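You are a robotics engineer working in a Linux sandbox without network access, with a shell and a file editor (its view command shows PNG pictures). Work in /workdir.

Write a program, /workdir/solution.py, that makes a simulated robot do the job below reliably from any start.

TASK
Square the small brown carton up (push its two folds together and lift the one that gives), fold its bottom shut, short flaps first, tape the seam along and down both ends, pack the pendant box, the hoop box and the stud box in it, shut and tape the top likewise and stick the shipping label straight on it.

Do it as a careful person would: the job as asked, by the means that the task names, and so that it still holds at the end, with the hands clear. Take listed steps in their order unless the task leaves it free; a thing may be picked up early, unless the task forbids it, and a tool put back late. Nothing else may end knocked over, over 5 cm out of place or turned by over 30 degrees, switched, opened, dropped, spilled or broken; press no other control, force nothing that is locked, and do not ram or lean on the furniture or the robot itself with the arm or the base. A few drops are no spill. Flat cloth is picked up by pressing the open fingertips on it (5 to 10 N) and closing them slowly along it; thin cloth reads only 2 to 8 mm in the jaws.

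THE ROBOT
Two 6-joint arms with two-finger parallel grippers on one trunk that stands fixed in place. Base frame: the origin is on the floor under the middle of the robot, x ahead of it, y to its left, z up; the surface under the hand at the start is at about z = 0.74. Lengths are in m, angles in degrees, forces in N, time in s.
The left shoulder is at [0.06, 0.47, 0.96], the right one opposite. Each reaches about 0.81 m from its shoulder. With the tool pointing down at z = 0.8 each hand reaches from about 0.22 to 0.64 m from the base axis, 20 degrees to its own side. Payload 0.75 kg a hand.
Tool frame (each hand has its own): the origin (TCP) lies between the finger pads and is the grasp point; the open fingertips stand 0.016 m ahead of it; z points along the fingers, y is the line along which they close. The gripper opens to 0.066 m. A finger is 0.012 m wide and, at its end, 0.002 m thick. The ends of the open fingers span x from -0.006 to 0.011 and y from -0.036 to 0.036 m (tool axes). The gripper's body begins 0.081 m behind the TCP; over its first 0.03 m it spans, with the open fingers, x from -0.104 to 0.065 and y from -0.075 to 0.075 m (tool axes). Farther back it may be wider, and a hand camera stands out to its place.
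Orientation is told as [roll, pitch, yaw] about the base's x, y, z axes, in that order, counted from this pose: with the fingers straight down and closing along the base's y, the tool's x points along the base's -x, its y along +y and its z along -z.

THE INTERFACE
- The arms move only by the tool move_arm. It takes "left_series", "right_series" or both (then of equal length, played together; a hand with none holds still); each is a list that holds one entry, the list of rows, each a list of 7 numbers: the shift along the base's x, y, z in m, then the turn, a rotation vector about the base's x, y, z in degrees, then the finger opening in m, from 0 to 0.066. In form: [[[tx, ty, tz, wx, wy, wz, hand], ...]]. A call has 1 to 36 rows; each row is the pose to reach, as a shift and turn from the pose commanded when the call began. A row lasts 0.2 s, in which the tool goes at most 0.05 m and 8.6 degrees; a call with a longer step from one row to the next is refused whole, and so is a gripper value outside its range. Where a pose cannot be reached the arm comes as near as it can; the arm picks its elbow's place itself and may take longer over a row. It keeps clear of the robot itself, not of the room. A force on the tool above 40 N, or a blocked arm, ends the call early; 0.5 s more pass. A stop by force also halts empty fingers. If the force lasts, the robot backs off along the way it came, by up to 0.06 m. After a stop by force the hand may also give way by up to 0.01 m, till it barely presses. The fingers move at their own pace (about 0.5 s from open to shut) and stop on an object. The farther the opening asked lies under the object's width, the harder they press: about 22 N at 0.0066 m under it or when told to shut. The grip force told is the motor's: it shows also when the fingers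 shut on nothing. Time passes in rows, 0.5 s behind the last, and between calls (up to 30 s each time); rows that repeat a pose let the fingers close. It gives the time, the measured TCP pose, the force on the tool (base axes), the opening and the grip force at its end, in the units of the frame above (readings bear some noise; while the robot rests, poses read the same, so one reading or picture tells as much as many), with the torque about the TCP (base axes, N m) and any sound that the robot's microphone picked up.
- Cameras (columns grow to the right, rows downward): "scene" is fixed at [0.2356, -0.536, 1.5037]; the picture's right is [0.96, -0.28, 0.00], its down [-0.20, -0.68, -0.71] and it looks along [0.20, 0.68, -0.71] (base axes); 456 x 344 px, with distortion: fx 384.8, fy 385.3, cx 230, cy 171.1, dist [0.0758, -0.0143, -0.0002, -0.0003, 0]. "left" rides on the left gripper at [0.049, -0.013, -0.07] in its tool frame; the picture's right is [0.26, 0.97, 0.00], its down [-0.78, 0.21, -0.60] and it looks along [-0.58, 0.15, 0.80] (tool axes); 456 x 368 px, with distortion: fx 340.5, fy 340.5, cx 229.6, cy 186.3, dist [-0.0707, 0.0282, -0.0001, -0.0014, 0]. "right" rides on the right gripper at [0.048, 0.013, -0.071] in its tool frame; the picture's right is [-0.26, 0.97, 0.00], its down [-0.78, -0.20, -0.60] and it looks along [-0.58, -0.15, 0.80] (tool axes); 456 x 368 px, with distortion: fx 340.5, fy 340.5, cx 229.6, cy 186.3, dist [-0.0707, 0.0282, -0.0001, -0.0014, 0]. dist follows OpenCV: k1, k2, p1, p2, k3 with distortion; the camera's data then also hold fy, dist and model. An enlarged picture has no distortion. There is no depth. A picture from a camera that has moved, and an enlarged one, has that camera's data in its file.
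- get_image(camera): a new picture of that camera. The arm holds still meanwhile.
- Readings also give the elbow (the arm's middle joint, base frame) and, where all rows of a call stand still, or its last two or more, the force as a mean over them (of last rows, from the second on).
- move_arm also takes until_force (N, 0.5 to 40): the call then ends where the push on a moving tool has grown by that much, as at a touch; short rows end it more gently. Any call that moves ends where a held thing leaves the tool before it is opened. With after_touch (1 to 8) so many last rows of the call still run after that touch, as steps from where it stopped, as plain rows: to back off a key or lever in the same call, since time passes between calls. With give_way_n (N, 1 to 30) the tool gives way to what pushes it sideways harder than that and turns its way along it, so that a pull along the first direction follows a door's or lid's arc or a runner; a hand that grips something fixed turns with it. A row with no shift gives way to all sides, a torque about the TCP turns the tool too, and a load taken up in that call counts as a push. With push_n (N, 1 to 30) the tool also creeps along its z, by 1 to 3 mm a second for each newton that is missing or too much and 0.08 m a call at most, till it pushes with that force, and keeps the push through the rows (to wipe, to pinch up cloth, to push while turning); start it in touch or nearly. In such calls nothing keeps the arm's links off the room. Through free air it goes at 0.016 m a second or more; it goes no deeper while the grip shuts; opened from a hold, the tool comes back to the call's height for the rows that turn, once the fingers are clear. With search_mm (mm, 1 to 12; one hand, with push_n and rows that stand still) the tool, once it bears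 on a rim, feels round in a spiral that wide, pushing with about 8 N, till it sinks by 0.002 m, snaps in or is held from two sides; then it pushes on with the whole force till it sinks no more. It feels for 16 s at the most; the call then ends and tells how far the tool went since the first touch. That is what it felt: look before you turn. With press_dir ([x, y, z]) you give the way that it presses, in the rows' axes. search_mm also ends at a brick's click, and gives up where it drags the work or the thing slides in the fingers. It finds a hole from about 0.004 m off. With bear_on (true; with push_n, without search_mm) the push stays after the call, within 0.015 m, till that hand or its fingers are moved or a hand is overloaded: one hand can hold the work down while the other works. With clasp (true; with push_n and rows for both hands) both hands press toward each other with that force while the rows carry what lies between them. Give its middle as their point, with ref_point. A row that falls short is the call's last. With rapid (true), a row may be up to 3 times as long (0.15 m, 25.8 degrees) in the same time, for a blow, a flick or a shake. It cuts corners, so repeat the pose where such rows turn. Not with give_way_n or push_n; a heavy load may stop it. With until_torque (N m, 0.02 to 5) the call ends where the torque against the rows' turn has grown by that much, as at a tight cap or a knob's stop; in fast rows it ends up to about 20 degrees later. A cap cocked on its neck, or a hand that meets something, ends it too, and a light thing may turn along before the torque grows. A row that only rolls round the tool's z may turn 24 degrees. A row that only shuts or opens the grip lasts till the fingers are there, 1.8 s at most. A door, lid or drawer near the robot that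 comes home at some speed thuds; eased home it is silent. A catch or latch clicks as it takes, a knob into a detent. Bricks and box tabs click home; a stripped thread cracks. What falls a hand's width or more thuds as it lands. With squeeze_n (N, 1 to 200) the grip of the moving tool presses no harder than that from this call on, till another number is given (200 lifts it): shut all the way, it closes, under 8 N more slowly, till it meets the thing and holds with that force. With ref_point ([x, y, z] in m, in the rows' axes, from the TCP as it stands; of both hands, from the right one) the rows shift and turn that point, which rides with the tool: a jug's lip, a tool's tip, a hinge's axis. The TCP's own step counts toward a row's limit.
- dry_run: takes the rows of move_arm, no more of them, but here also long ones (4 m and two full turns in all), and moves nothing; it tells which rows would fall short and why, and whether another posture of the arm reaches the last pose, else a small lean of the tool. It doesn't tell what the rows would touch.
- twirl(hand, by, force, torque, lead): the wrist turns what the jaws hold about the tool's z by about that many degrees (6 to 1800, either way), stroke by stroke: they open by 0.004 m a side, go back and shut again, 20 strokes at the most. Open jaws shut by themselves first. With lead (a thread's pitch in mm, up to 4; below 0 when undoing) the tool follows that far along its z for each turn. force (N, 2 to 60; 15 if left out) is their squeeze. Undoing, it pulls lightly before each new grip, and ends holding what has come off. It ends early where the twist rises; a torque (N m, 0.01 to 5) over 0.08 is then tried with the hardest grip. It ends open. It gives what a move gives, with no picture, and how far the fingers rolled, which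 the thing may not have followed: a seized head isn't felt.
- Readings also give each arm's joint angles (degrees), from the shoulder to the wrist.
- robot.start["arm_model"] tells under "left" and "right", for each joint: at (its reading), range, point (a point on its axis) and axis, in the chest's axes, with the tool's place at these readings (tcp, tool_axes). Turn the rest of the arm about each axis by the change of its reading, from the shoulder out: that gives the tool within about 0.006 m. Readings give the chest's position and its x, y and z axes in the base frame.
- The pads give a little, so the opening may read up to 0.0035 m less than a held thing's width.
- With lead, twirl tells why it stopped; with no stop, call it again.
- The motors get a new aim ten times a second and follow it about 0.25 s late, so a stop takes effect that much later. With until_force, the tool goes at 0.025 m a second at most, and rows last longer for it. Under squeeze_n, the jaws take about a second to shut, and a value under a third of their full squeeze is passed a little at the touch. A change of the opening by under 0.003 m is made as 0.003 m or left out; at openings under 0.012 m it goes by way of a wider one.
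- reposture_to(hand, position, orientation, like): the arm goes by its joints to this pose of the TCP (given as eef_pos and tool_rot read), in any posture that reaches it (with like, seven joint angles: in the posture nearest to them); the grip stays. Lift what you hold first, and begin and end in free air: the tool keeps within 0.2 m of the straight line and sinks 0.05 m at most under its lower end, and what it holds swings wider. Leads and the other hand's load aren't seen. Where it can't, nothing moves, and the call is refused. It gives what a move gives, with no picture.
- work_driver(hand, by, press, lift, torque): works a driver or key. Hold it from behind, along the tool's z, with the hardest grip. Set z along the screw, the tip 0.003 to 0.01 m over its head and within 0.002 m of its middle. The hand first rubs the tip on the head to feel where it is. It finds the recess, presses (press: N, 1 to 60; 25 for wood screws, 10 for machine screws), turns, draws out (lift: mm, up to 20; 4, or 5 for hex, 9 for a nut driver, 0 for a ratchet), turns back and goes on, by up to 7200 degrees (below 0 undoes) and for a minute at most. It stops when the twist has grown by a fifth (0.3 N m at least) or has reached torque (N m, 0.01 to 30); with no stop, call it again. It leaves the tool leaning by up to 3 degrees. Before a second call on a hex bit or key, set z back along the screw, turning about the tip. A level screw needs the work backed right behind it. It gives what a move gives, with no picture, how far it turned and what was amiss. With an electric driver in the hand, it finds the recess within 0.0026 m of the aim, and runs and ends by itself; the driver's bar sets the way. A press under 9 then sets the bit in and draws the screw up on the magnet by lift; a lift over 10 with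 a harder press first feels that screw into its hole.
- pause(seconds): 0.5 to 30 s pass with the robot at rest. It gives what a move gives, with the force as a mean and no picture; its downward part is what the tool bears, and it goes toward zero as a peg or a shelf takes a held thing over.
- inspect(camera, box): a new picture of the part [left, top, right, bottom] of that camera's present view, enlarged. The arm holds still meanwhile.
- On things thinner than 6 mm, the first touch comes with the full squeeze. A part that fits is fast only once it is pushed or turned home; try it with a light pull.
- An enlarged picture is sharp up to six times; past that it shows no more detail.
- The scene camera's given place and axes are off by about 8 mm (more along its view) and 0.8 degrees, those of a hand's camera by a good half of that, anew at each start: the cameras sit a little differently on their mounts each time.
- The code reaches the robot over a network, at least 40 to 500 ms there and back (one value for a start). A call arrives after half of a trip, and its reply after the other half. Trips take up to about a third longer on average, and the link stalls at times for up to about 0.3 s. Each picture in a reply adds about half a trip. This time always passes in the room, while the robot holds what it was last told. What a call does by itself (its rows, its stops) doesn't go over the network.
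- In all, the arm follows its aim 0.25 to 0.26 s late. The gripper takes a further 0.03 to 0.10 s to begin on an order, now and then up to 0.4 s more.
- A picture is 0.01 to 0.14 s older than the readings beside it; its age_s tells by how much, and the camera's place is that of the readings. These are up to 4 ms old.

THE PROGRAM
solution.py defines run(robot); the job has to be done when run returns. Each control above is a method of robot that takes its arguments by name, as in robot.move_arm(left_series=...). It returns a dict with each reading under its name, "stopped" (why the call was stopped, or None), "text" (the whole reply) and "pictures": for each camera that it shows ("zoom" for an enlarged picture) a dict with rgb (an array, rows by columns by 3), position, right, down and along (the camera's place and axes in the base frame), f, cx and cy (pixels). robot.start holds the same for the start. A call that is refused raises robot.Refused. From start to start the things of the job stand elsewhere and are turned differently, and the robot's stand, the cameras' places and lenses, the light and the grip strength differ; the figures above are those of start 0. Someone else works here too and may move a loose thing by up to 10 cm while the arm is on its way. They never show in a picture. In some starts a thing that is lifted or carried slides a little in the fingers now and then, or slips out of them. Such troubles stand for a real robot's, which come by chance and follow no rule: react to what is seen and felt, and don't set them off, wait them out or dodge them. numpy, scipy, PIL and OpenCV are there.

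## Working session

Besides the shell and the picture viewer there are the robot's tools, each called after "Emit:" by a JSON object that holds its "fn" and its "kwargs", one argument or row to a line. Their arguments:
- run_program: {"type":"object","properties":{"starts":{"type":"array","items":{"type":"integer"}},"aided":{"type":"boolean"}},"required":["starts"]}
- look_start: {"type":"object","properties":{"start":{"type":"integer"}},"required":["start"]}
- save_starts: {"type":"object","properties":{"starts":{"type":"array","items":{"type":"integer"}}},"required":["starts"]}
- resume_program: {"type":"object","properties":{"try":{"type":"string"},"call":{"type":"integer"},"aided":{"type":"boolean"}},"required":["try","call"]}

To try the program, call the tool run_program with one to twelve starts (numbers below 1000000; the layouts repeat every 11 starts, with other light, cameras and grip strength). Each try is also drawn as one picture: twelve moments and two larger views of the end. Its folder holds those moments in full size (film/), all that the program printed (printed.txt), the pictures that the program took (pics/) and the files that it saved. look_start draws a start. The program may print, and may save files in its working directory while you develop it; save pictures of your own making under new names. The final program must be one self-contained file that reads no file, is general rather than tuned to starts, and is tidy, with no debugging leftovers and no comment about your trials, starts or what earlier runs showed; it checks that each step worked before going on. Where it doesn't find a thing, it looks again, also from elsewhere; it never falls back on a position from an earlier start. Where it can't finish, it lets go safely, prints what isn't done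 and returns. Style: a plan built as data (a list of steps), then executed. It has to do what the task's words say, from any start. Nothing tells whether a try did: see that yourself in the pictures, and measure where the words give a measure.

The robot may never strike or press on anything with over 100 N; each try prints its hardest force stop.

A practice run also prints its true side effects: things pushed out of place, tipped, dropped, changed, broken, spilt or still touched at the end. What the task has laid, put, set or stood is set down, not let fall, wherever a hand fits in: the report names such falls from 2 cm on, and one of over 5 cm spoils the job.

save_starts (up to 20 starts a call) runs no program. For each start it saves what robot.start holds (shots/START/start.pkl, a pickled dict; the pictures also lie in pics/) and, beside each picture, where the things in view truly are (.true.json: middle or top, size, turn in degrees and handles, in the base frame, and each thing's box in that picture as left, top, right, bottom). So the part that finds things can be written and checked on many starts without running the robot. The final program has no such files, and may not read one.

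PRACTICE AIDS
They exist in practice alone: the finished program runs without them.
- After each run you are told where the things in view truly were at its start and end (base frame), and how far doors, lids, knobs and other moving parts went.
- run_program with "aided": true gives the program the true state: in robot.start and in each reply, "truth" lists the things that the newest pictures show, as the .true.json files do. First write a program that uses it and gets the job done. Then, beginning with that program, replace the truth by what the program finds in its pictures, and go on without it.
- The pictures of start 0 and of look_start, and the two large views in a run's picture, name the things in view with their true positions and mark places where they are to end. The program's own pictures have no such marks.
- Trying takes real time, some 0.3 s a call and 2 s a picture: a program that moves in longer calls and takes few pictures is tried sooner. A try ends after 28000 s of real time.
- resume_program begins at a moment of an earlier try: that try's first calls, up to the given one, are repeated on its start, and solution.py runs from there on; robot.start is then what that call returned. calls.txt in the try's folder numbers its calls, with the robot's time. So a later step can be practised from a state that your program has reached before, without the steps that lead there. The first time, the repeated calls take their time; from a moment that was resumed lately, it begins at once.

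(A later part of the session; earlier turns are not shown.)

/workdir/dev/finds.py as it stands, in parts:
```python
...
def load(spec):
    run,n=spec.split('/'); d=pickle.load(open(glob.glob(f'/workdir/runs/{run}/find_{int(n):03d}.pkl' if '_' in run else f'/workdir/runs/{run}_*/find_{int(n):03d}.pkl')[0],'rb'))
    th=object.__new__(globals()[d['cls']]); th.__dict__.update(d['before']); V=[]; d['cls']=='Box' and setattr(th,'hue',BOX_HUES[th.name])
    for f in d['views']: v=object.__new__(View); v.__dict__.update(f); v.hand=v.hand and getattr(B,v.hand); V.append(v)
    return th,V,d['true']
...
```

```bash
cd /workdir && cat src/i_tape.py src/j_pack.py src/k_label.py src/y_plan.py
```

```text
# ---------------------------------------------------------------- taping

PINCH = HANDLE + [0.01, 0, -0.013]      # where the fingertips hold the gun
NOSE = np.array([0.12, -0.06, -0.027])  # the corner on which it pivots as it is lifted
HANG = 50                               # it turns in the fingers till its handle rests on the gripper, at this lean
GUN_GRIPS = list(itertools.product((12, 6, 18), (0, 6, -6, 12, -12)))     # the hand's lean and swing
GRIP_STIFFNESS = 0.14                   # N m for each degree that the gun bends in the fingers
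RADIUS = 0.0125                         # of the roller
WALL = HALF_LONG + CARD + RADIUS
GUN_BALLS = np.array([(0, 0, 0, .06), (.06, -.04, 0, .032), (.105, -.057, -.014, .019), (.105, -.057, .014, .019),
                      *[(x, -.027, 0, .018) for x in (-.08, -.11, -.14, -.172)]])


class Taping(Folding):
    def gun_route(self, values, lean, swing):
        """From above the handle, to the grip, and up with the gun."""
        flat, axes = spin(values[2] + swing), tilt(values[2] + swing, lean, 180)
        nose = at_height(values, GUN_LEVEL) + spin(values[2]) @ PINCH + flat @ (NOSE - PINCH)
        arch = [by_tip(nose + flat @ pitch(rise) @ (PINCH - NOSE), axes) for rise in np.linspace(0, HANG - lean, 4)]
        return [(arch[0][0] + 0.06 * UP, axes, 0.05), *arch, (arch[-1][0] + 0.03 * UP, axes)]

    def holds_gun(self):
        return 0.015 < self.left.width < 0.03

    def take_gun(self):
        bot, left = self.bot, self.left
        _, poses = self.approach(self.gun, lambda _, *grip: self.gun_route(self.gun.values, *grip),
                                 [(left, *grip) for grip in GUN_GRIPS], ['table'])
        bot.fly(left, (poses[1][0] + 0.03 * UP,), step=0.015)
        bot.settle({left: left.p})
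        bot.go(left, poses[1], step=0.008)
        bot.grip(left, 0, squeeze_n=12)
        bot.go(left, *poses[2:], step=0.012)
        bot.grip(left, 0, squeeze_n=200)
        if not self.holds_gun():
            raise Failed('the tape gun is not in the hand')
        del bot.blocks['tape gun']
        self.gun_taken = poses, left.q
        self.hold_gun(PINCH - TIP * tilt(0, HANG, 180)[:, 2], tilt(0, HANG, 180))

    def hold_gun(self, place, axes):
        """Notes the pose of the tool in the axes of the gun."""
        self.gun_grip, self.left.load = (place, axes), np.c_[(GUN_BALLS[:, :3] - place) @ axes, GUN_BALLS[:, 3]]

    def held_gun(self):
        """The hub and the axes of the gun in the hand."""
        axes = self.left.rot @ self.gun_grip[1].T
        return self.left.pos - axes @ self.gun_grip[0], axes

    def sight_gun(self, view, spread):
        """Sees how the gun sits in the fingers. The spread is that of its shift and turn about the grip."""
        left, (hub, axes) = self.left, self.held_gun()

        def pose(values):
            turned = axes @ turn(values[3:])
            return hub + axes @ (PINCH + values[:3]) - turned @ PINCH, turned

        def shape(values):
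            return placed(GUN, *pose(values))

        guesses = np.vstack([np.zeros(6), *[1.4 * sense * np.diag(spread)[[0, 2, 4]] for sense in (1, -1)]])
        fits = [fit([view], shape, fit([view], shape, guess, spread), spread) for guess in guesses]
        hub, axes = pose(max(fits, key=lambda values: agreement([view], shape(values)) - norm(values / spread) / 100))
        self.hold_gun((left.pos - hub) @ axes, axes.T @ left.rot)

    def roller(self):
        """Where the roller is: along the seam, across it and above the top."""
        hub, axes = self.held_gun()
        return (hub + axes @ ROLLER - self.on_carton(0, 0, 1.5 * CARD)) @ self.carton.axes

    def at_roller(self, u, z, lean, inward=0.0, down=0.0):
        """The pose that has the roller so far along the seam and above the top, the handle leaning ahead,
        and the roller pushing toward the left and down with those forces."""
        along = self.carton.axes[:, 0]
        axes = frame(-self.carton.axes[:, 1], sin(lean) * along - cos(lean) * UP)
        roller, force = self.on_carton(u, self.aside, z + 1.5 * CARD), -inward * along - down * UP
        bend = np.cross(axes @ (ROLLER - PINCH), force) @ axes[:, 2] / GRIP_STIFFNESS
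        axes = axes @ spin(bend)
        return self.left.pressing((roller + axes @ (self.gun_grip[0] - ROLLER), axes @ self.gun_grip[1]), force, roller)

    @property
    def tab(self):
        """How far the tape goes down the ends: on the top seam, till it meets that of the bottom."""
        return 0.052 if self.carton.legs else 0.044

    def raise_gun(self):
        """Brings the gun upright to the carton's right end."""
        self.aside = 0
        self.bot.travel(self.left, [self.at_roller(0.14, 0, 10), self.at_roller(0.135, -self.tab, 8)], ['carton'])
        self.sight_gun(self.eyes.look(self.left), [0.008, 0.002, 0.002, 3, 5, 4])
        self.sight_gun(self.eyes.zoom(self.held_gun()[0], 0.16), [0.003, 0.002, 0.005, 2, 2, 1])

    def press_top(self, u, stops):
        """The right finger comes down on the top through stops (across, up and lean) and bears on it beside the seam."""
        bot, right = self.bot, self.right

        def route(hand, swing):
            return [flank(self.on_carton(u, n, z), self.carton.values[2] + 90 + swing, lean, 0) for n, z, lean in (*stops, (0.018, 0.006, 66))]

        poses = route(*self.choose(route, [(right, swing) for swing in range(10, 41, 5)], ['carton']) or (right, 40))
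        bot.travel(right, poses, ['carton'])
        bot.fly(right, poses[1], step=0.015)
        bot.settle({right: right.p})
        bot.go(right, *poses[2:-1], right.pressing(poses[-1], -15 * UP, self.on_carton(u, 0.018, 0.006)), step=0.008, swing=3)
        self.watch(90, 90, (90, 25, 90), (90, 25, 90))
        return poses

    def hold_top(self):
        """A finger lies across both long flaps and holds them shut and the carton in its place."""
        for reach in (0, 0.006, 0.01):
            self.find(self.carton, ())
            poses = self.press_top(0, [(0.035, 0.1, 66), (0.053 + reach, 0.085, 63), (0.053 + reach, 0.06, 63),
                                       (0.034 + reach, 0.04, 68), (0.024, 0.02, 70), (0.02, 0.012, 68)])
            if self.carton.folds[2:].min() > 60:
                return
            self.bot.go(self.right, *poses[-2::-1], step=0.012, swing=3)
            self.carton.values[6:] = 50, 35
        raise Failed('the long flaps do not stay under the finger')

    def let_top_go(self):
        right, axes = self.right, self.right.rot
        self.bot.go(right, (right.pos + 0.012 * UP, axes),
                    (right.pos + 0.06 * UP - 0.06 * self.carton.axes[:, 1], tilt(heading(axes[:, 2]), 56, 180)), step=0.012, swing=3)

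    def roll(self, *stops):
        self.bot.go(self.left, *[self.at_roller(*stop) for stop in stops], step=0.007, swing=2.5)

    def steer(self, across=0.0, gain=0.7):
        """Aims the next moves back at the seam. Tells how far the roller is off."""
        miss = self.roller()[1] - across
        self.aside = np.clip(self.aside - gain * miss, -0.025, 0.025)
        return abs(miss)

    def tape_wall(self, end, lean, start, stop, force):
        """Rolls over an end wall in line with the seam, and again harder unless the tape is heard to come off its roll."""
        for more, across in ((0, 0.002), (1.5, 0.007), (1.5, -0.004), (3, 0.002)):
            for _ in range(3):
                self.roll((end * 0.13, start, lean))
                self.bot.heard = ''
                self.roll((end * WALL, start, lean, end * 3))
                if self.bot.heard or abs(self.roller()[1] - across) < 0.004:
                    break
                self.steer(across, 1)
            self.roll((end * WALL, start, lean, end * (force + more)))
            self.roll((end * WALL, stop, lean, end * (force + more)))
            if 'rip' in self.bot.heard:
                return force + more
            self.roll((end * 0.135, stop, lean))
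        raise Failed('the tape does not stick to the wall')

    def start_tape(self):
        """Sticks the tape's end on the right wall and rolls up over the edge."""
        self.bot.fly(self.left, self.at_roller(0.135, -self.tab, 8), step=0.01)
        self.steer()
        self.tape_wall(1, 8, -self.tab, -0.006, 6.3)
        self.roll((0.112, 0.012, 9, 2), (0.1, 0.022, 10), (0.083, 0.022, 12))
        self.steer()
        self.roll((0.083, RADIUS, 12, 0, 10))
        self.roll((0.075, RADIUS, 14, 0, 10))

    def run_tape(self):
        """Rolls along the seam, and the right hand takes hold again behind the gun."""
        self.let_top_go()
        for u, lean in ((0.04, 18), (-0.01, 24), (-0.07, 38)):
            self.steer()
            self.roll((u, RADIUS, lean, 0, 10))
        self.press_top(0.025, [(0, 0.06, 66), (0.018, 0.025, 66)])

    def end_tape(self):
        """Rolls over the left edge and down the wall, and tilts the blade into the tape."""
        self.steer()
        self.roll((-0.078, RADIUS, 50, 0, 7), (-0.09, RADIUS, 58, 0, 5), (-0.11, 0.003, 61), (-0.122, -0.003, 63))
        self.steer()
        force = self.tape_wall(-1, 63, -0.008, 0.011 - self.tab, 7.5)
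        for lean in (50, 38, 30, 24):
            if not self.bot.heard.endswith('snap'):
                self.roll((-WALL, 0.011 - self.tab, lean, -force))
        if not self.bot.heard.endswith('snap'):
            raise Failed('the tape is not cut')
        self.bot.fly(self.left, self.at_roller(-0.15, -0.03, 42), self.at_roller(-0.19, 0.03, 42), step=0.012)
        self.let_top_go()
        self.park(self.right)

    def lay_gun(self):
        """Lays the gun down where it was, nose first."""
        bot, left, ((above, *arch), posture) = self.bot, self.left, self.gun_taken
        bot.move_joints(left, posture)
        left.load = NOTHING
        bot.go(left, *arch[-2::-1], step=0.008)
        bot.grip(left, 0.05)
        bot.fly(left, above, step=0.015)
        self.park(left)
        self.find(self.gun)


# ---------------------------------------------------------------- packing

FLOOR = 2 * CARD        # of the carton, over the table
PACK_LEAN = 22          # the hand leans so, since its body would else land on the far flap


class Packing(Boxes, Folding):
    def in_carton(self, u, z, bank=0.0, opening=None):
        """The pose inside the carton, with the hand banked so that its body keeps to the middle."""
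        n = self.carton.axes[:, 1]
        return at_height(self.on_carton(u, 0.028, 0), z), turn(-bank * n) @ tilt(heading(n), PACK_LEAN), opening

    def push_box(self, side):
        """Pushes the box beside the fingers against an end wall, by opening them."""
        bot, right, low = self.bot, self.right, LID + FLOOR + 0.003
        bot.fly(right, self.in_carton(0.018 * side, low + 0.034, 3 * side), step=0.008)
        bot.fly(right, self.in_carton(-0.02 * side, low + 0.034, -5 * side, 0.008), step=0.01)
        bot.settle({right: right.p})
        bot.go(right, self.in_carton(-0.022 * side, low, -5 * side), step=0.006)
        bot.go(right, self.in_carton(0, low, 0, OPEN), step=0.002)
        bot.track(right, [self.in_carton(0.01 * side, low, side)] * 2, 0.005, step=0.003)
        bot.go(right, self.in_carton(0, low, 0, 0.05), step=0.005)

    def pack(self, name, side):
        """Sets a box into the carton: at its right end (1), its left end (-1) or between them (0)."""
        bot, right, box, high = self.bot, self.right, self.boxes[name], self.carton.level + FLAP + 0.062

        def route(hand, way):
            axes, grip = tilt(box.values[2] + way, PACK_LEAN), at_height(box.centre, LID) + 0.008 * toward(box.values[2] + way)
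            beside, facing, _ = self.in_carton(0.2, LID + 0.02)
            return [(grip + 0.08 * UP + 0.03 * axes[:, 0], axes, OPEN), (grip, axes), (at_height(grip, LID + 0.06), axes),
                    (at_height(beside, LID + 0.06), facing), (at_height(beside, high),), self.in_carton(0.026 * side, high, 6 * side),
                    self.in_carton(0.026 * side, LID + FLOOR, 6 * side)]

        self.park(self.left)
        self.find(self.carton, [right])
        _, poses = self.approach(box, route, [(right, 0), (right, 180)], [*self.boxes, 'carton'], free=[right])
        self.take_box(right, poses[1])
        low = right.pos[2] + FLOOR + 0.002
        bot.fly(right, *poses[2:4])
        if not self.holds_box(right):
            raise Failed(f'the {name} is not in the hand')
        del bot.blocks[name]
        bot.fly(right, *poses[4:6])
        for z in (high - 0.045, high - 0.075):
            bot.fly(right, self.in_carton(0.026 * side, z, 6 * side), step=0.012)
        bot.track(right, [self.in_carton(0.026 * side, z, 6 * side) for z in (low + 0.06, low + 0.042, low + 0.015, low)], 0.006, step=0.008)
        bot.grip(right, OPEN if side else 0.062)
        if side:
            self.push_box(side)
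        bot.fly(right, self.in_carton(0, low + 0.04), step=0.008)
        bot.fly(right, self.in_carton(0, high), step=0.02)


# ---------------------------------------------------------------- the label

BITE = 0.012            # how far the fingers take the label's free end
LABEL_ASIDE = 0.038     # of its middle from the seam, so that it lies on one flap
PEEL = [(0.008, 0.008), (0, 0.02), (-0.01, 0.04), (-0.03, 0.07)]    # the fingertips' way: inward and up


class Labelling(Carrying, Folding):
    def peel_route(self, hand, roll, swing, _):
        along, axes = self.label.axes[:, 0], tilt(self.label.values[2] + swing, 62, roll)
        return [by_tip(self.label.tip + (BITE + inward) * along + up * UP, axes, None if up or inward else 0.024)
                for inward, up in ((-0.06, 0.04), (-0.035, 0), (0, 0), *PEEL)]

    def over_label(self, hand, flap, u, up):
        """A point over the label's place, so far from its middle toward the hand that brings it."""
        return self.on_carton(-hand.sign * u, flap * LABEL_ASIDE, 1.5 * CARD + up)

    def lay_route(self, hand, roll, swing, flap, skew=0.0):
        """The label hangs from the fingers: its far end lands first, and the rest is laid down about it."""
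        back = -hand.sign * toward(self.carton.values[2] - skew)
        return [by_tip(self.over_label(hand, flap, -LABEL[0] / 2, up) + arc(rise, back, LABEL[0] - BITE), tilt(heading(-back) + swing, lean, roll))
                for up, rise, lean in ((0.04, 35, 62), (0.01, 35, 62), (0, 35, 62), (0, 26, 63), (0, 18, 65), (0, 10, 67), (0, 3, 68))]

    def press_pose(self, hand, flap, u, up):
        """The pose of the other hand."""
        return by_tip(self.over_label(hand, flap, u, up), tilt(heading(-hand.sign * self.carton.axes[:, 0]), 35, 180), 0.03)

    def label_way(self):
        """The hand, its roll and the flap with which the label can be brought to the carton as it stands."""
        def works(hand, roll, swing, flap):
            other, way = self.hands[hand is self.left], (hand, roll, swing, flap)
            routes = ((hand, self.peel_route(*way), ['label']), (hand, self.lay_route(*way), ['carton']),
                      (other, [self.press_pose(hand, flap, u, up) for u, up in ((-0.03, 0.06), (-0.03, 0), (0.035, 0))], ['carton']))
            return all(self.bot.posture_for(*route, 0.012) is not None for route in routes)

        self.note(self.carton)
        ways = [(hand, roll, swing, flap) for swing in (0, 12, -12) for hand in (self.right, self.left) for roll in (90, -90) for flap in (-1, 1)]
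        return next((way for way in ways if works(*way)), None)

    def place_for_label(self):
        """Moves the carton, if it stands where the hand must be to take the label."""
        carton, values = self.carton, self.carton.values
        if self.label_way():
            return
        places = [np.array([x, y, -90]) for x in np.arange(max(self.edge + 0.08, 0.31), 0.43, 0.03) for y in np.arange(-0.15, 0.25, 0.03)]
        for place in sorted(places, key=lambda place: norm(place[:2] - values[:2])):
            free = self.bot.blocks['label'].distance(at_height(place, TABLE) + [[0.08, y, 0] for y in (-0.1, 0, 0.1)]).min() > 0.04
            carton.values = np.r_[place, values[3:]]
            if free and self.label_way() and all(self.bot.posture_for(hand, [self.at_end(hand, rolled(place, -90), gap) for gap in (0.16, 0.1)],
                                                                      ['carton']) is not None for hand in self.hands):
                carton.values = values
                self.note(carton)
                return self.shove(place)
        raise Failed('the label and the carton cannot both be reached')

    def take_label(self):
        """Pinches the label's free end and peels it off its feeder."""
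        bot, self.way = self.bot, self.label_way()
        self.park()
        bot.grip(self.way[0], 0.024)
        hand, poses = self.approach(self.label, self.peel_route, [self.way])
        bot.fly(hand, poses[1], step=0.012)
        bot.settle({hand: hand.p})
        bot.track(hand, [(poses[1][0] / 2 + poses[2][0] / 2,), poses[2]], 0.006, step=0.006)
        bot.grip(hand, 0)
        bot.go(hand, *poses[3:], step=0.005)

    def label_skew(self, length):
        """Sees how far from straight the label lies on the carton, over that length. None if it does not show."""
        hand, _, _, flap = self.way
        laid = LaidLabel(np.r_[self.over_label(hand, flap, 0, 0)[:2], self.carton.values[2] + 90 - 90 * hand.sign], length)
        view = self.eyes.zoom(laid.centre, laid.radius)
        if view and laid.update([view], far=False):
            return wrap(laid.values[2] - self.carton.values[2], 180)

    def lay_label(self):
        """Lays the label on a flap, and again if it is not straight."""
        bot, hand, total = self.bot, self.way[0], 0
        hand.load = np.array([[0, 0, 0.05, 0.03], [0, 0, 0.08, 0.03]])
        _, poses = self.approach(self.carton, self.lay_route, [self.way], free=[self.hands[hand is self.left]])
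        hand.load = NOTHING
        for last in (False, False, True):
            bot.fly(hand, poses[1], step=0.01)
            bot.track(hand, poses[1:], 0.006, step=0.005)
            skew = self.label_skew(0.06)
            if last or skew is None or abs(skew) < 2.5:
                return
            bot.go(hand, *poses[-2:0:-1], step=0.006)
            total += skew
            poses = self.lay_route(*self.way, total)

    def stick_label(self):
        """The other hand presses the label on, which also frees it from the fingers."""
        bot, (hand, _, _, flap) = self.bot, self.way
        other = self.hands[hand is self.left]

        def press(u):
            bot.go(other, self.press_pose(hand, flap, u, 0.015), step=0.012)
            bot.go(other, other.pressing(self.press_pose(hand, flap, u, 0), -12 * UP, self.over_label(hand, flap, u, 0)), step=0.005)

        def lift():
            bot.go(other, (other.pos + 0.015 * UP, other.rot), step=0.008)

        bot.travel(other, [self.press_pose(hand, flap, u, up) for u, up in ((-0.03, 0.06), (-0.03, 0), (0.035, 0))], ['carton'])
        bot.fly(other, self.press_pose(hand, flap, -0.03, 0.02))
        press(-0.03)
        lift()
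        press(0.003)
        bot.grip(hand, 0.012)
        back = -hand.sign * self.carton.axes[:, 0]
        bot.shift(hand, 0.05 * back, step=0.004)
        bot.fly(hand, (hand.p + 0.04 * back + 0.04 * UP,))
        for u in (0.02, 0.036, -0.015, -0.038):
            lift()
            press(u)
        lift()
        bot.fly(other, (other.p + 0.05 * UP,))
        self.park()
        self.find(self.carton)
        skew = self.label_skew(LABEL[0])
        if skew is None or abs(skew) > 6:
            raise Failed('the label does not lie straight on the carton')


# ---------------------------------------------------------------- the plan

class Job(Erecting, Taping, Packing, Labelling):
    pass


FOLD = [('place_for_folding',), ('fold_short_flaps',), ('hold_short_flaps',), ('fold_long_flaps',)]
TAPE = [('place_for_taping',), ('take_gun',), ('raise_gun',), ('hold_top',), ('start_tape',), ('run_tape',), ('end_tape',), ('lay_gun',)]
STAGES = [
    ('find the things', [('survey',)]),
    ('set the boxes aside', [('clear_boxes',)]),
    ('square the carton up', [('slide_blank',), ('lift_fold',), ('overbend',)]),
    ('stand the carton bottom up', [('stand_up',)]),
    ('fold the bottom shut', FOLD),
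    ('tape the bottom', TAPE),
    ('turn the carton over', [('turn_over',), ('place_for_packing',)]),
    ('pack the pendant box', [('pack', 'pendant box', 1)]),
    ('pack the hoop box', [('pack', 'hoop box', -1)]),
    ('pack the stud box', [('pack', 'stud box', 0)]),
    ('fold the top shut', FOLD),
    ('tape the top', TAPE),
    ('stick the label on', [('place_for_label',), ('take_label',), ('lay_label',), ('stick_label',)]),
]
PLAN = [(what, *step) for what, steps in STAGES for step in steps]
```

```bash
cd /workdir; cat dev/fake.py dev/off.py dev/finds.py dev/last.sh dev/all.sh
```

```text
"""runs the plan against an ideal robot and a world that does as expected, to catch slips and reach errors: fake.py starts... [-u until]"""
import sys,pickle,os,json,glob,copy
FAKE=True
exec(open('/workdir/dev/aid.py').read())
os.makedirs('/tmp/fk',exist_ok=True); os.chdir('/tmp/fk')
EDGES=[.245,.2,.29,.23,.2,.18,.265,.2,.2,.225,.2]
GUNS={0:(.48,.52),1:(.40,.50),2:(.46,.48),3:(.52,.53),4:(.40,.60),5:(.35,.49),6:(.44,.5),7:(.42,.5),8:(.41,.58),9:(.42,.57),10:(.35,.5)}
class Fake:
    class Refused(Exception): pass
    def __init__(s,k):
        s.start=pickle.load(open(f'/workdir/shots/{k}/start.pkl','rb')); s.B=Bot(s); s.S=dict(s.start); s.rows=0; s.calls=0; s.pics=0; s.T={}; s.k=k; s.low={}
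        for f in sorted(glob.glob(f'/workdir/shots/{k}/pics/*.true.json')+glob.glob(f'/workdir/dev/truth{k}.json')):
            for t in json.load(open(f))['things']: s.T[t['name'].replace('small brown ','')]=t
        s.q={h.side:h.q_read for h in s.B.hands}; s.w={'left':.066,'right':.066}
        s.cmd={h.side:h.fk(s.q[h.side]) for h in s.B.hands}; s.start=s.reply()
    def reply(s,**k):
        r=dict(s.S,stopped=None,text='',**k)
        for h in s.B.hands:
            p,A=h.fk(s.q[h.side]); r[h.side+'_eef_pos']=list(p); r[h.side+'_tool_rot']=list(Rotation.from_matrix(A@DOWN).as_euler('xyz',True))
            r[h.side+'_joint angles']=list(np.insert(s.q[h.side],2,0)); r[h.side+'_gripper_width']=s.w[h.side]
        return r
    def check(s):
        J=Dev.job; f=[x for x in traceback.extract_stack() if '/src/' in x.filename and '/a_' not in x.filename]; where=f'{f[-1].name}:{f[-1].lineno}' if f else ''
        O=[h.balls(s.q[h.side]) for h in J.hands]
        for h,(o,r) in zip(J.hands,O):
            for n,b in J.bot.blocks.items():
                if n in('things','back','carton'): continue
                d=(b.distance(o[0])-r)[4:].min()
                if d<0.004: k=(where,h.side[0],n); s.low[k]=min(s.low.get(k,1),d)
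        D=norm(O[0][0][0][:,None]-O[1][0][0])-O[0][1][:,None]-O[1][1]; d=D.min()
        if d<0.005: k=(where,'arms %d-%d'%np.unravel_index(D.argmin(),D.shape)); s.low[k]=min(s.low.get(k,1),d)
    def move_arm(s,**a):
        s.calls+=1; H=[h for h in s.B.hands if h.side+'_series' in a]; n=len(a[H[0].side+'_series'][0]); assert n<=36; c0=dict(s.cmd)
        for i in range(n):
            for h in H:
                r=a[h.side+'_series'][0][i]; p0,A0=c0[h.side]; pose=p0+r[:3],turn(r[3:6])@A0; qs=h.postures(*pose)
                if qs:
                    q=min(qs,key=lambda q:abs(q-s.q[h.side]).max())
                    if abs(q-s.q[h.side]).max()>30: print('   ! jump',h.side,s.q[h.side].round(),q.round())
                    s.q[h.side]=q
                else: print('   ! no ik',h.side,pose[0])
                s.cmd[h.side]=pose; s.w[h.side]=max(r[6],0.022*(len(h.load)>0))
            s.check()
        s.rows+=n; return s.reply()
    def reposture_to(s,hand,position,orientation,like):
        s.calls+=1; h=s.B.hands[hand=='right']
        for q in np.linspace(s.q[hand],np.delete(like,2),5)[1:]: s.q[hand]=q; s.check()
        s.cmd[hand]=h.fk(s.q[hand]); return s.reply()
    def pause(s,seconds): return s.reply()
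    def get_image(s,camera): s.pics+=1; return {'text':'','pictures':{camera:s.S['pictures'][camera]}}
    def inspect(s,camera,box): r=s.get_image(camera); r['pictures']={'zoom':r['pictures'][camera]}; return r
def update(th,views,near=True,far=True):
    th.quality=1; T=F.T
    if near: return True
    if isinstance(th,Box): th.values=np.r_[T[th.name]['centre'][:2],T[th.name]['yaw']]
    if isinstance(th,Label): t=T['shipping label']; th.values=np.r_[t['centre'][:2],t['yaw']+90]
    if isinstance(th,Gun): t=T.get('red tape gun') or dict(centre=(*GUNS[F.k],0),yaw=10); th.values=np.r_[(t['centre']+spin(t['yaw'])@[.0335,.01,0])[:2],t['yaw']]
    if isinstance(th,Blank): t=T['carton inside']; th.values=np.r_[(t['top']+0.04*toward(t['yaw']+90))[:2],t['yaw'],2]
    return True
Thing.update=update; Eyes.calibrate=lambda s,v:None; likeness=lambda *a:0; table_edge=lambda w:EDGES[F.k]; bare_up_to=lambda w,n,*a:{0.5:0.62,0.4:max(.44,EDGES[F.k]+.24)}[n]
Bot.touch=lambda s,h,d,x:s.shift(h,0.012*d); Job.feel=lambda s,h,d,z:s.bot.shift(h,0.03*d); Job.holds_box=lambda s,h:True
exec(open('/workdir/dev/fakes.py').read())
def mark(job,k):
    if F.low: print('  ',PLAN[k][1],{' '.join(a):round(1000*v) for a,v in F.low.items()})
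    F.low={}
exec(open('/workdir/dev/x.py').read())
for k in sys.argv[1:]:
    t=time.time(); print('--',k,end=' '); F=Fake(int(k)); run(F); print('   calls',F.calls,'rows',F.rows,'pics',F.pics,'%.0fs'%(time.time()-t))
"""off.py: exec, then J=at_mark(run,k) gives a job on the ideal robot in the state of a mark"""
src_=open('/workdir/dev/fake.py').read(); exec(src_[:src_.index("exec(open('/workdir/dev/x.py')")])
def at_mark(run,k):
    global F
    d=glob.glob(f'/workdir/runs/{run}*')[0]; F=Fake(int(d.split('start')[-1])%11); J=Dev.job=Job(F); restore(J,glob.glob(f'{d}/mark_{k:02d}_*')[0])
    for h in J.hands: h.sag=np.zeros(6); h.way=np.zeros(6); h.offset=np.zeros(6); F.q[h.side]=h.q; F.w[h.side]=h.w; h.command=F.cmd[h.side]=h.fk(h.q)
    J.bot.last=F.reply(); return J
def detail(bot,h,q):
    m,r=h.balls(q); o=bot.hands[h is bot.left]; om,orr=o.balls(o.q); D=norm(m[0][:,None]-om[0])-r[:,None]-orr
    return {**{n:(round(1000*d.min()),int(d.argmin())) for n,b in bot.blocks.items() for d in [b.distance(m[0])-r] if d.min()<.03},'other':(round(1000*D.min()),*map(int,np.unravel_index(D.argmin(),D.shape)))}
"""finds.py run/number ... : redoes a find and draws it"""
FAKE=True
exec(open('/workdir/dev/aid.py').read())
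class R_: pass
r=R_(); r.start=pickle.load(open('/workdir/shots/7/start.pkl','rb')); B=Bot(r)
def load(spec):
    run,n=spec.split('/'); d=pickle.load(open(glob.glob(f'/workdir/runs/{run}/find_{int(n):03d}.pkl' if '_' in run else f'/workdir/runs/{run}_*/find_{int(n):03d}.pkl')[0],'rb'))
    th=object.__new__(globals()[d['cls']]); th.__dict__.update(d['before']); V=[]; d['cls']=='Box' and setattr(th,'hue',BOX_HUES[th.name])
    for f in d['views']: v=object.__new__(View); v.__dict__.update(f); v.hand=v.hand and getattr(B,v.hand); V.append(v)
    return th,V,d['true']
def draw(v,solids,masked=True,scale=1.0):
    im=cv2.resize(v.rgb,None,fx=scale,fy=scale,interpolation=cv2.INTER_CUBIC)
    if masked: im[cv2.resize(v.arms.astype(np.uint8),None,fx=scale,fy=scale)>0,2]=130
    e,px,ac,off,pl=trace(v,solids,0.0015,masked)
    for p,s in zip(px,pl): cv2.circle(im,tuple(int(round(16*k)) for k in (p+.5)*scale-.5),20,(0,255,0) if s>.5 else (255,0,255),-1,cv2.LINE_AA,4)
    return im
def sheet(ims,cols):
    H=max(i.shape[0] for i in ims); W=max(i.shape[1] for i in ims); cols=min(cols,len(ims)); out=np.zeros((H*-(-len(ims)//cols),W*cols,3),np.uint8)
    for k,i in enumerate(ims): out[k//cols*H:k//cols*H+i.shape[0],k%cols*W:k%cols*W+i.shape[1]]=i
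    cv2.imwrite('/workdir/pics/m.png',out[...,::-1])
if __name__=='__main__':
    ims=[]
    for spec in sys.argv[1:]:
        th,V,tv=load(spec); t=time.time(); ok=th.update(V); tv=None if tv is None else np.where(np.isnan(tv),th.values,tv)
        print(spec,th.name,ok,'q%.2f'%th.quality,th.values,*(() if tv is None else ('err',np.round(np.r_[(th.values-tv)[:2]*1000,wrap((th.values-tv)[2:])]),'true scores',[round(float(th.score([v],tv)),2) for v in V])),'%.1fs'%(time.time()-t))
        ims+=[draw(v,th.shape(th.values),True) for v in V]
    sheet(ims[:12],4)
#!/bin/bash
# last.sh lines width [run pattern]
D=$(ls -d /workdir/runs/${3:-}* | tail -1); cut -c1-${2:-190} $D/log.txt | tail -${1:-60}
#!/bin/bash
cd /workdir; python3 dev/fake.py 0 1 2 3 4 5 > /tmp/fa.txt 2>&1 & python3 dev/fake.py 6 7 8 9 10 > /tmp/fb.txt 2>&1; wait; cat /tmp/fa.txt /tmp/fb.txt | cut -c1-${1:-230}
```

```bash
cd /workdir && ls shots | tr '\n' ' '; cat dev/refit.py dev/fakes.py; python3 - <<'E'
import json,glob,numpy as np,pickle
np.set_printoptions(precision=2,suppress=True,linewidth=200)
for k in range(11):
    T={}
    for f in sorted(glob.glob(f'shots/{k}/pics/*.true.json')+glob.glob(f'dev/truth{k}.json')):
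        for t in json.load(open(f))['things']: T[t['name'].replace('small brown ','')]=t
    c=T['carton inside']; l=T['shipping label']; g=T.get('red tape gun')
    a=np.radians(c['yaw']); m=np.array(c['top'][:2])+.04*np.array([-np.sin(a),np.cos(a)])+.075*np.array([np.cos(a),np.sin(a)])
    print(k,'blank mid',m,round(c['yaw']),'label',np.array(l['centre'][:2]),round(l['yaw']+90),'gun',g and (np.array(g['centre'][:2]),round(g['yaw'])))
E
grep -n "hold_short\|fold_short\|== [5-9] " runs/099_start22/log.txt | head; sed -n '/== 6 /,$p' runs/099_start22/log.txt | cut -c1-170 | head -30
```

```text
0 1 10 2 3 4 5 6 7 8 9 """refit.py cls run... : redoes all finds of a class"""
__name__='x'; exec(open('/workdir/dev/finds.py').read())
for run in sys.argv[2:]:
    for f in sorted(glob.glob(f'/workdir/runs/{run}*/find_*.pkl')):
        d=pickle.load(open(f,'rb'))
        if d['cls']!=sys.argv[1] or d['true'] is None: continue
        spec=f.split('/')[-2]+'/'+f[-7:-4]; th,V,tv=load(spec); t=time.time(); ok=th.update(V,far=False)
        E=lambda v:np.nan_to_num(np.r_[(v-tv)[:2]*1000,wrap((v-tv)[2:])]).round().astype(int).tolist()
        print(spec,'q%.2f'%th.quality,E(th.values),'was',E(d['found'])[:3],'%.1fs'%(time.time()-t))
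Carton.read_fold=lambda *a:None
Job.holds_gun=lambda s:True
_h=Job.hold_short_flaps
def h_(s): _h(s); s.carton.values=s.carton.values+np.r_[-.005,float(os.environ.get('DY',-.04)),2,0,0,0,0,0]
Job.hold_short_flaps=h_

_r=Job.roll
def r_(s,*a): _r(s,*a); s.bot.heard+='rip snap'; s.aside=0
Job.roll=r_
_tl=Job.take_label
def tl(s): _tl(s); print('   label',round(s.label.values[2]),s.way[0].side,s.way[1:],'carton',s.carton.values[:3])
Job.take_label=tl
Job.label_skew=lambda s,l:0
0 blank mid [0.47 0.2 ] -123 label [ 0.54 -0.06] 5 gun None
1 blank mid [0.43 0.18] -82 label [ 0.54 -0.1 ] 13 gun None
2 blank mid [0.48 0.18] -64 label [ 0.62 -0.08] -1 gun None
3 blank mid [0.47 0.21] -127 label [ 0.61 -0.04] -6 gun None
4 blank mid [0.38 0.31] -127 label [0.59 0.05] -11 gun (array([0.4, 0.6]), 10)
5 blank mid [0.32 0.2 ] -90 label [ 0.51 -0.05] 0 gun None
6 blank mid [0.51 0.17] -84 label [ 0.62 -0.08] -16 gun None
7 blank mid [0.37 0.2 ] -90 label [ 0.56 -0.05] 0 gun None
8 blank mid [0.39 0.28] -97 label [0.58 0.04] 4 gun None
9 blank mid [0.39 0.27] -92 label [0.66 0.08] 0 gun None
10 blank mid [0.35 0.23] 8 label [ 0.57 -0.02] -16 gun (array([0.35, 0.5 ]), 10)
22:== 5 ('stand_up',) done: call 229 t 312
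23:== 6 ('place_for_folding',) done: call 230 t 313
25:== 7 ('fold_short_flaps',) done: call 245 t 333
28:== 8 ('hold_short_flaps',) done: call 261 t 354
== 6 ('place_for_folding',) done: call 230 t 313
  f21 carton slr q0.52 [0.393 0.143] [-105, 89, 0, 0, 1, 0] err [0, 0, 0, 1, 0, 0, 1, 0] 1s
== 7 ('fold_short_flaps',) done: call 245 t 333
  f22 carton slr q0.55 [0.382 0.107] [-103, 89, 50, 88, 0, -2] err [-1, 0, 1, 1, -2, 2, 0, 0] 1s
  f23 carton sr q0.46 [0.374 0.09 ] [-102, 91, 93, 92, 0, -1] err [0, 0, 0, 1, -2, 42, 1, 0] 1s
== 8 ('hold_short_flaps',) done: call 261 t 354
  f24 carton sr q0.40 [0.393 0.089] [-98, 89, 96, 92, 28, -2] err [-2, -2, 0, 2, -1, 41, 21, -1] 1s
  fold 2: 8 true 7
STOP ('fold_long_flaps',) Failed('the near long flap is stuck') h_close.py:90
  c [0.395 0.091 0.861] yaw -99 phi 87 bt:10 fB:7 ft:-9 lB:97 rB:50
```

Emit:
{"fn": "save_starts", "kwargs": {
  "starts": [33,34,35,36,37,38,39,40,41,42,43,44,45,46,47,48,49,50,51,52]
}}

```text
shots/33: start.pkl, pics/000_scene.true.json, pics/000_right.true.json, pics/000_left.true.json
shots/34: start.pkl, pics/000_scene.true.json, pics/000_right.true.json, pics/000_left.true.json
shots/35: start.pkl, pics/000_scene.true.json, pics/000_right.true.json, pics/000_left.true.json
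shots/36: start.pkl, pics/000_scene.true.json, pics/000_right.true.json, pics/000_left.true.json
shots/37: start.pkl, pics/000_scene.true.json, pics/000_right.true.json, pics/000_left.true.json
shots/38: start.pkl, pics/000_scene.true.json, pics/000_right.true.json, pics/000_left.true.json
shots/39: start.pkl, pics/000_scene.true.json, pics/000_right.true.json, pics/000_left.true.json
shots/40: start.pkl, pics/000_scene.true.json, pics/000_right.true.json, pics/000_left.true.json
shots/41: start.pkl, pics/000_scene.true.json, pics/000_right.true.json, pics/000_left.true.json
shots/42: start.pkl, pics/000_scene.true.json, pics/000_right.true.json, pics/000_left.true.json
shots/43: start.pkl, pics/000_scene.true.json, pics/000_right.true.json, pics/000_left.true.json
shots/44: start.pkl, pics/000_scene.true.json, pics/000_right.true.json, pics/000_left.true.json
shots/45: start.pkl, pics/000_scene.true.json, pics/000_right.true.json, pics/000_left.true.json
shots/46: start.pkl, pics/000_scene.true.json, pics/000_right.true.json, pics/000_left.true.json
shots/47: start.pkl, pics/000_scene.true.json, pics/000_right.true.json, pics/000_left.true.json
shots/48: start.pkl, pics/000_scene.true.json, pics/000_right.true.json, pics/000_left.true.json
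shots/49: start.pkl, pics/000_scene.true.json, pics/000_right.true.json, pics/000_left.true.json
shots/50: start.pkl, pics/000_scene.true.json, pics/000_right.true.json, pics/000_left.true.json
shots/51: start.pkl, pics/000_scene.true.json, pics/000_right.true.json, pics/000_left.true.json
shots/52: start.pkl, pics/000_scene.true.json, pics/000_right.true.json, pics/000_left.true.json
```

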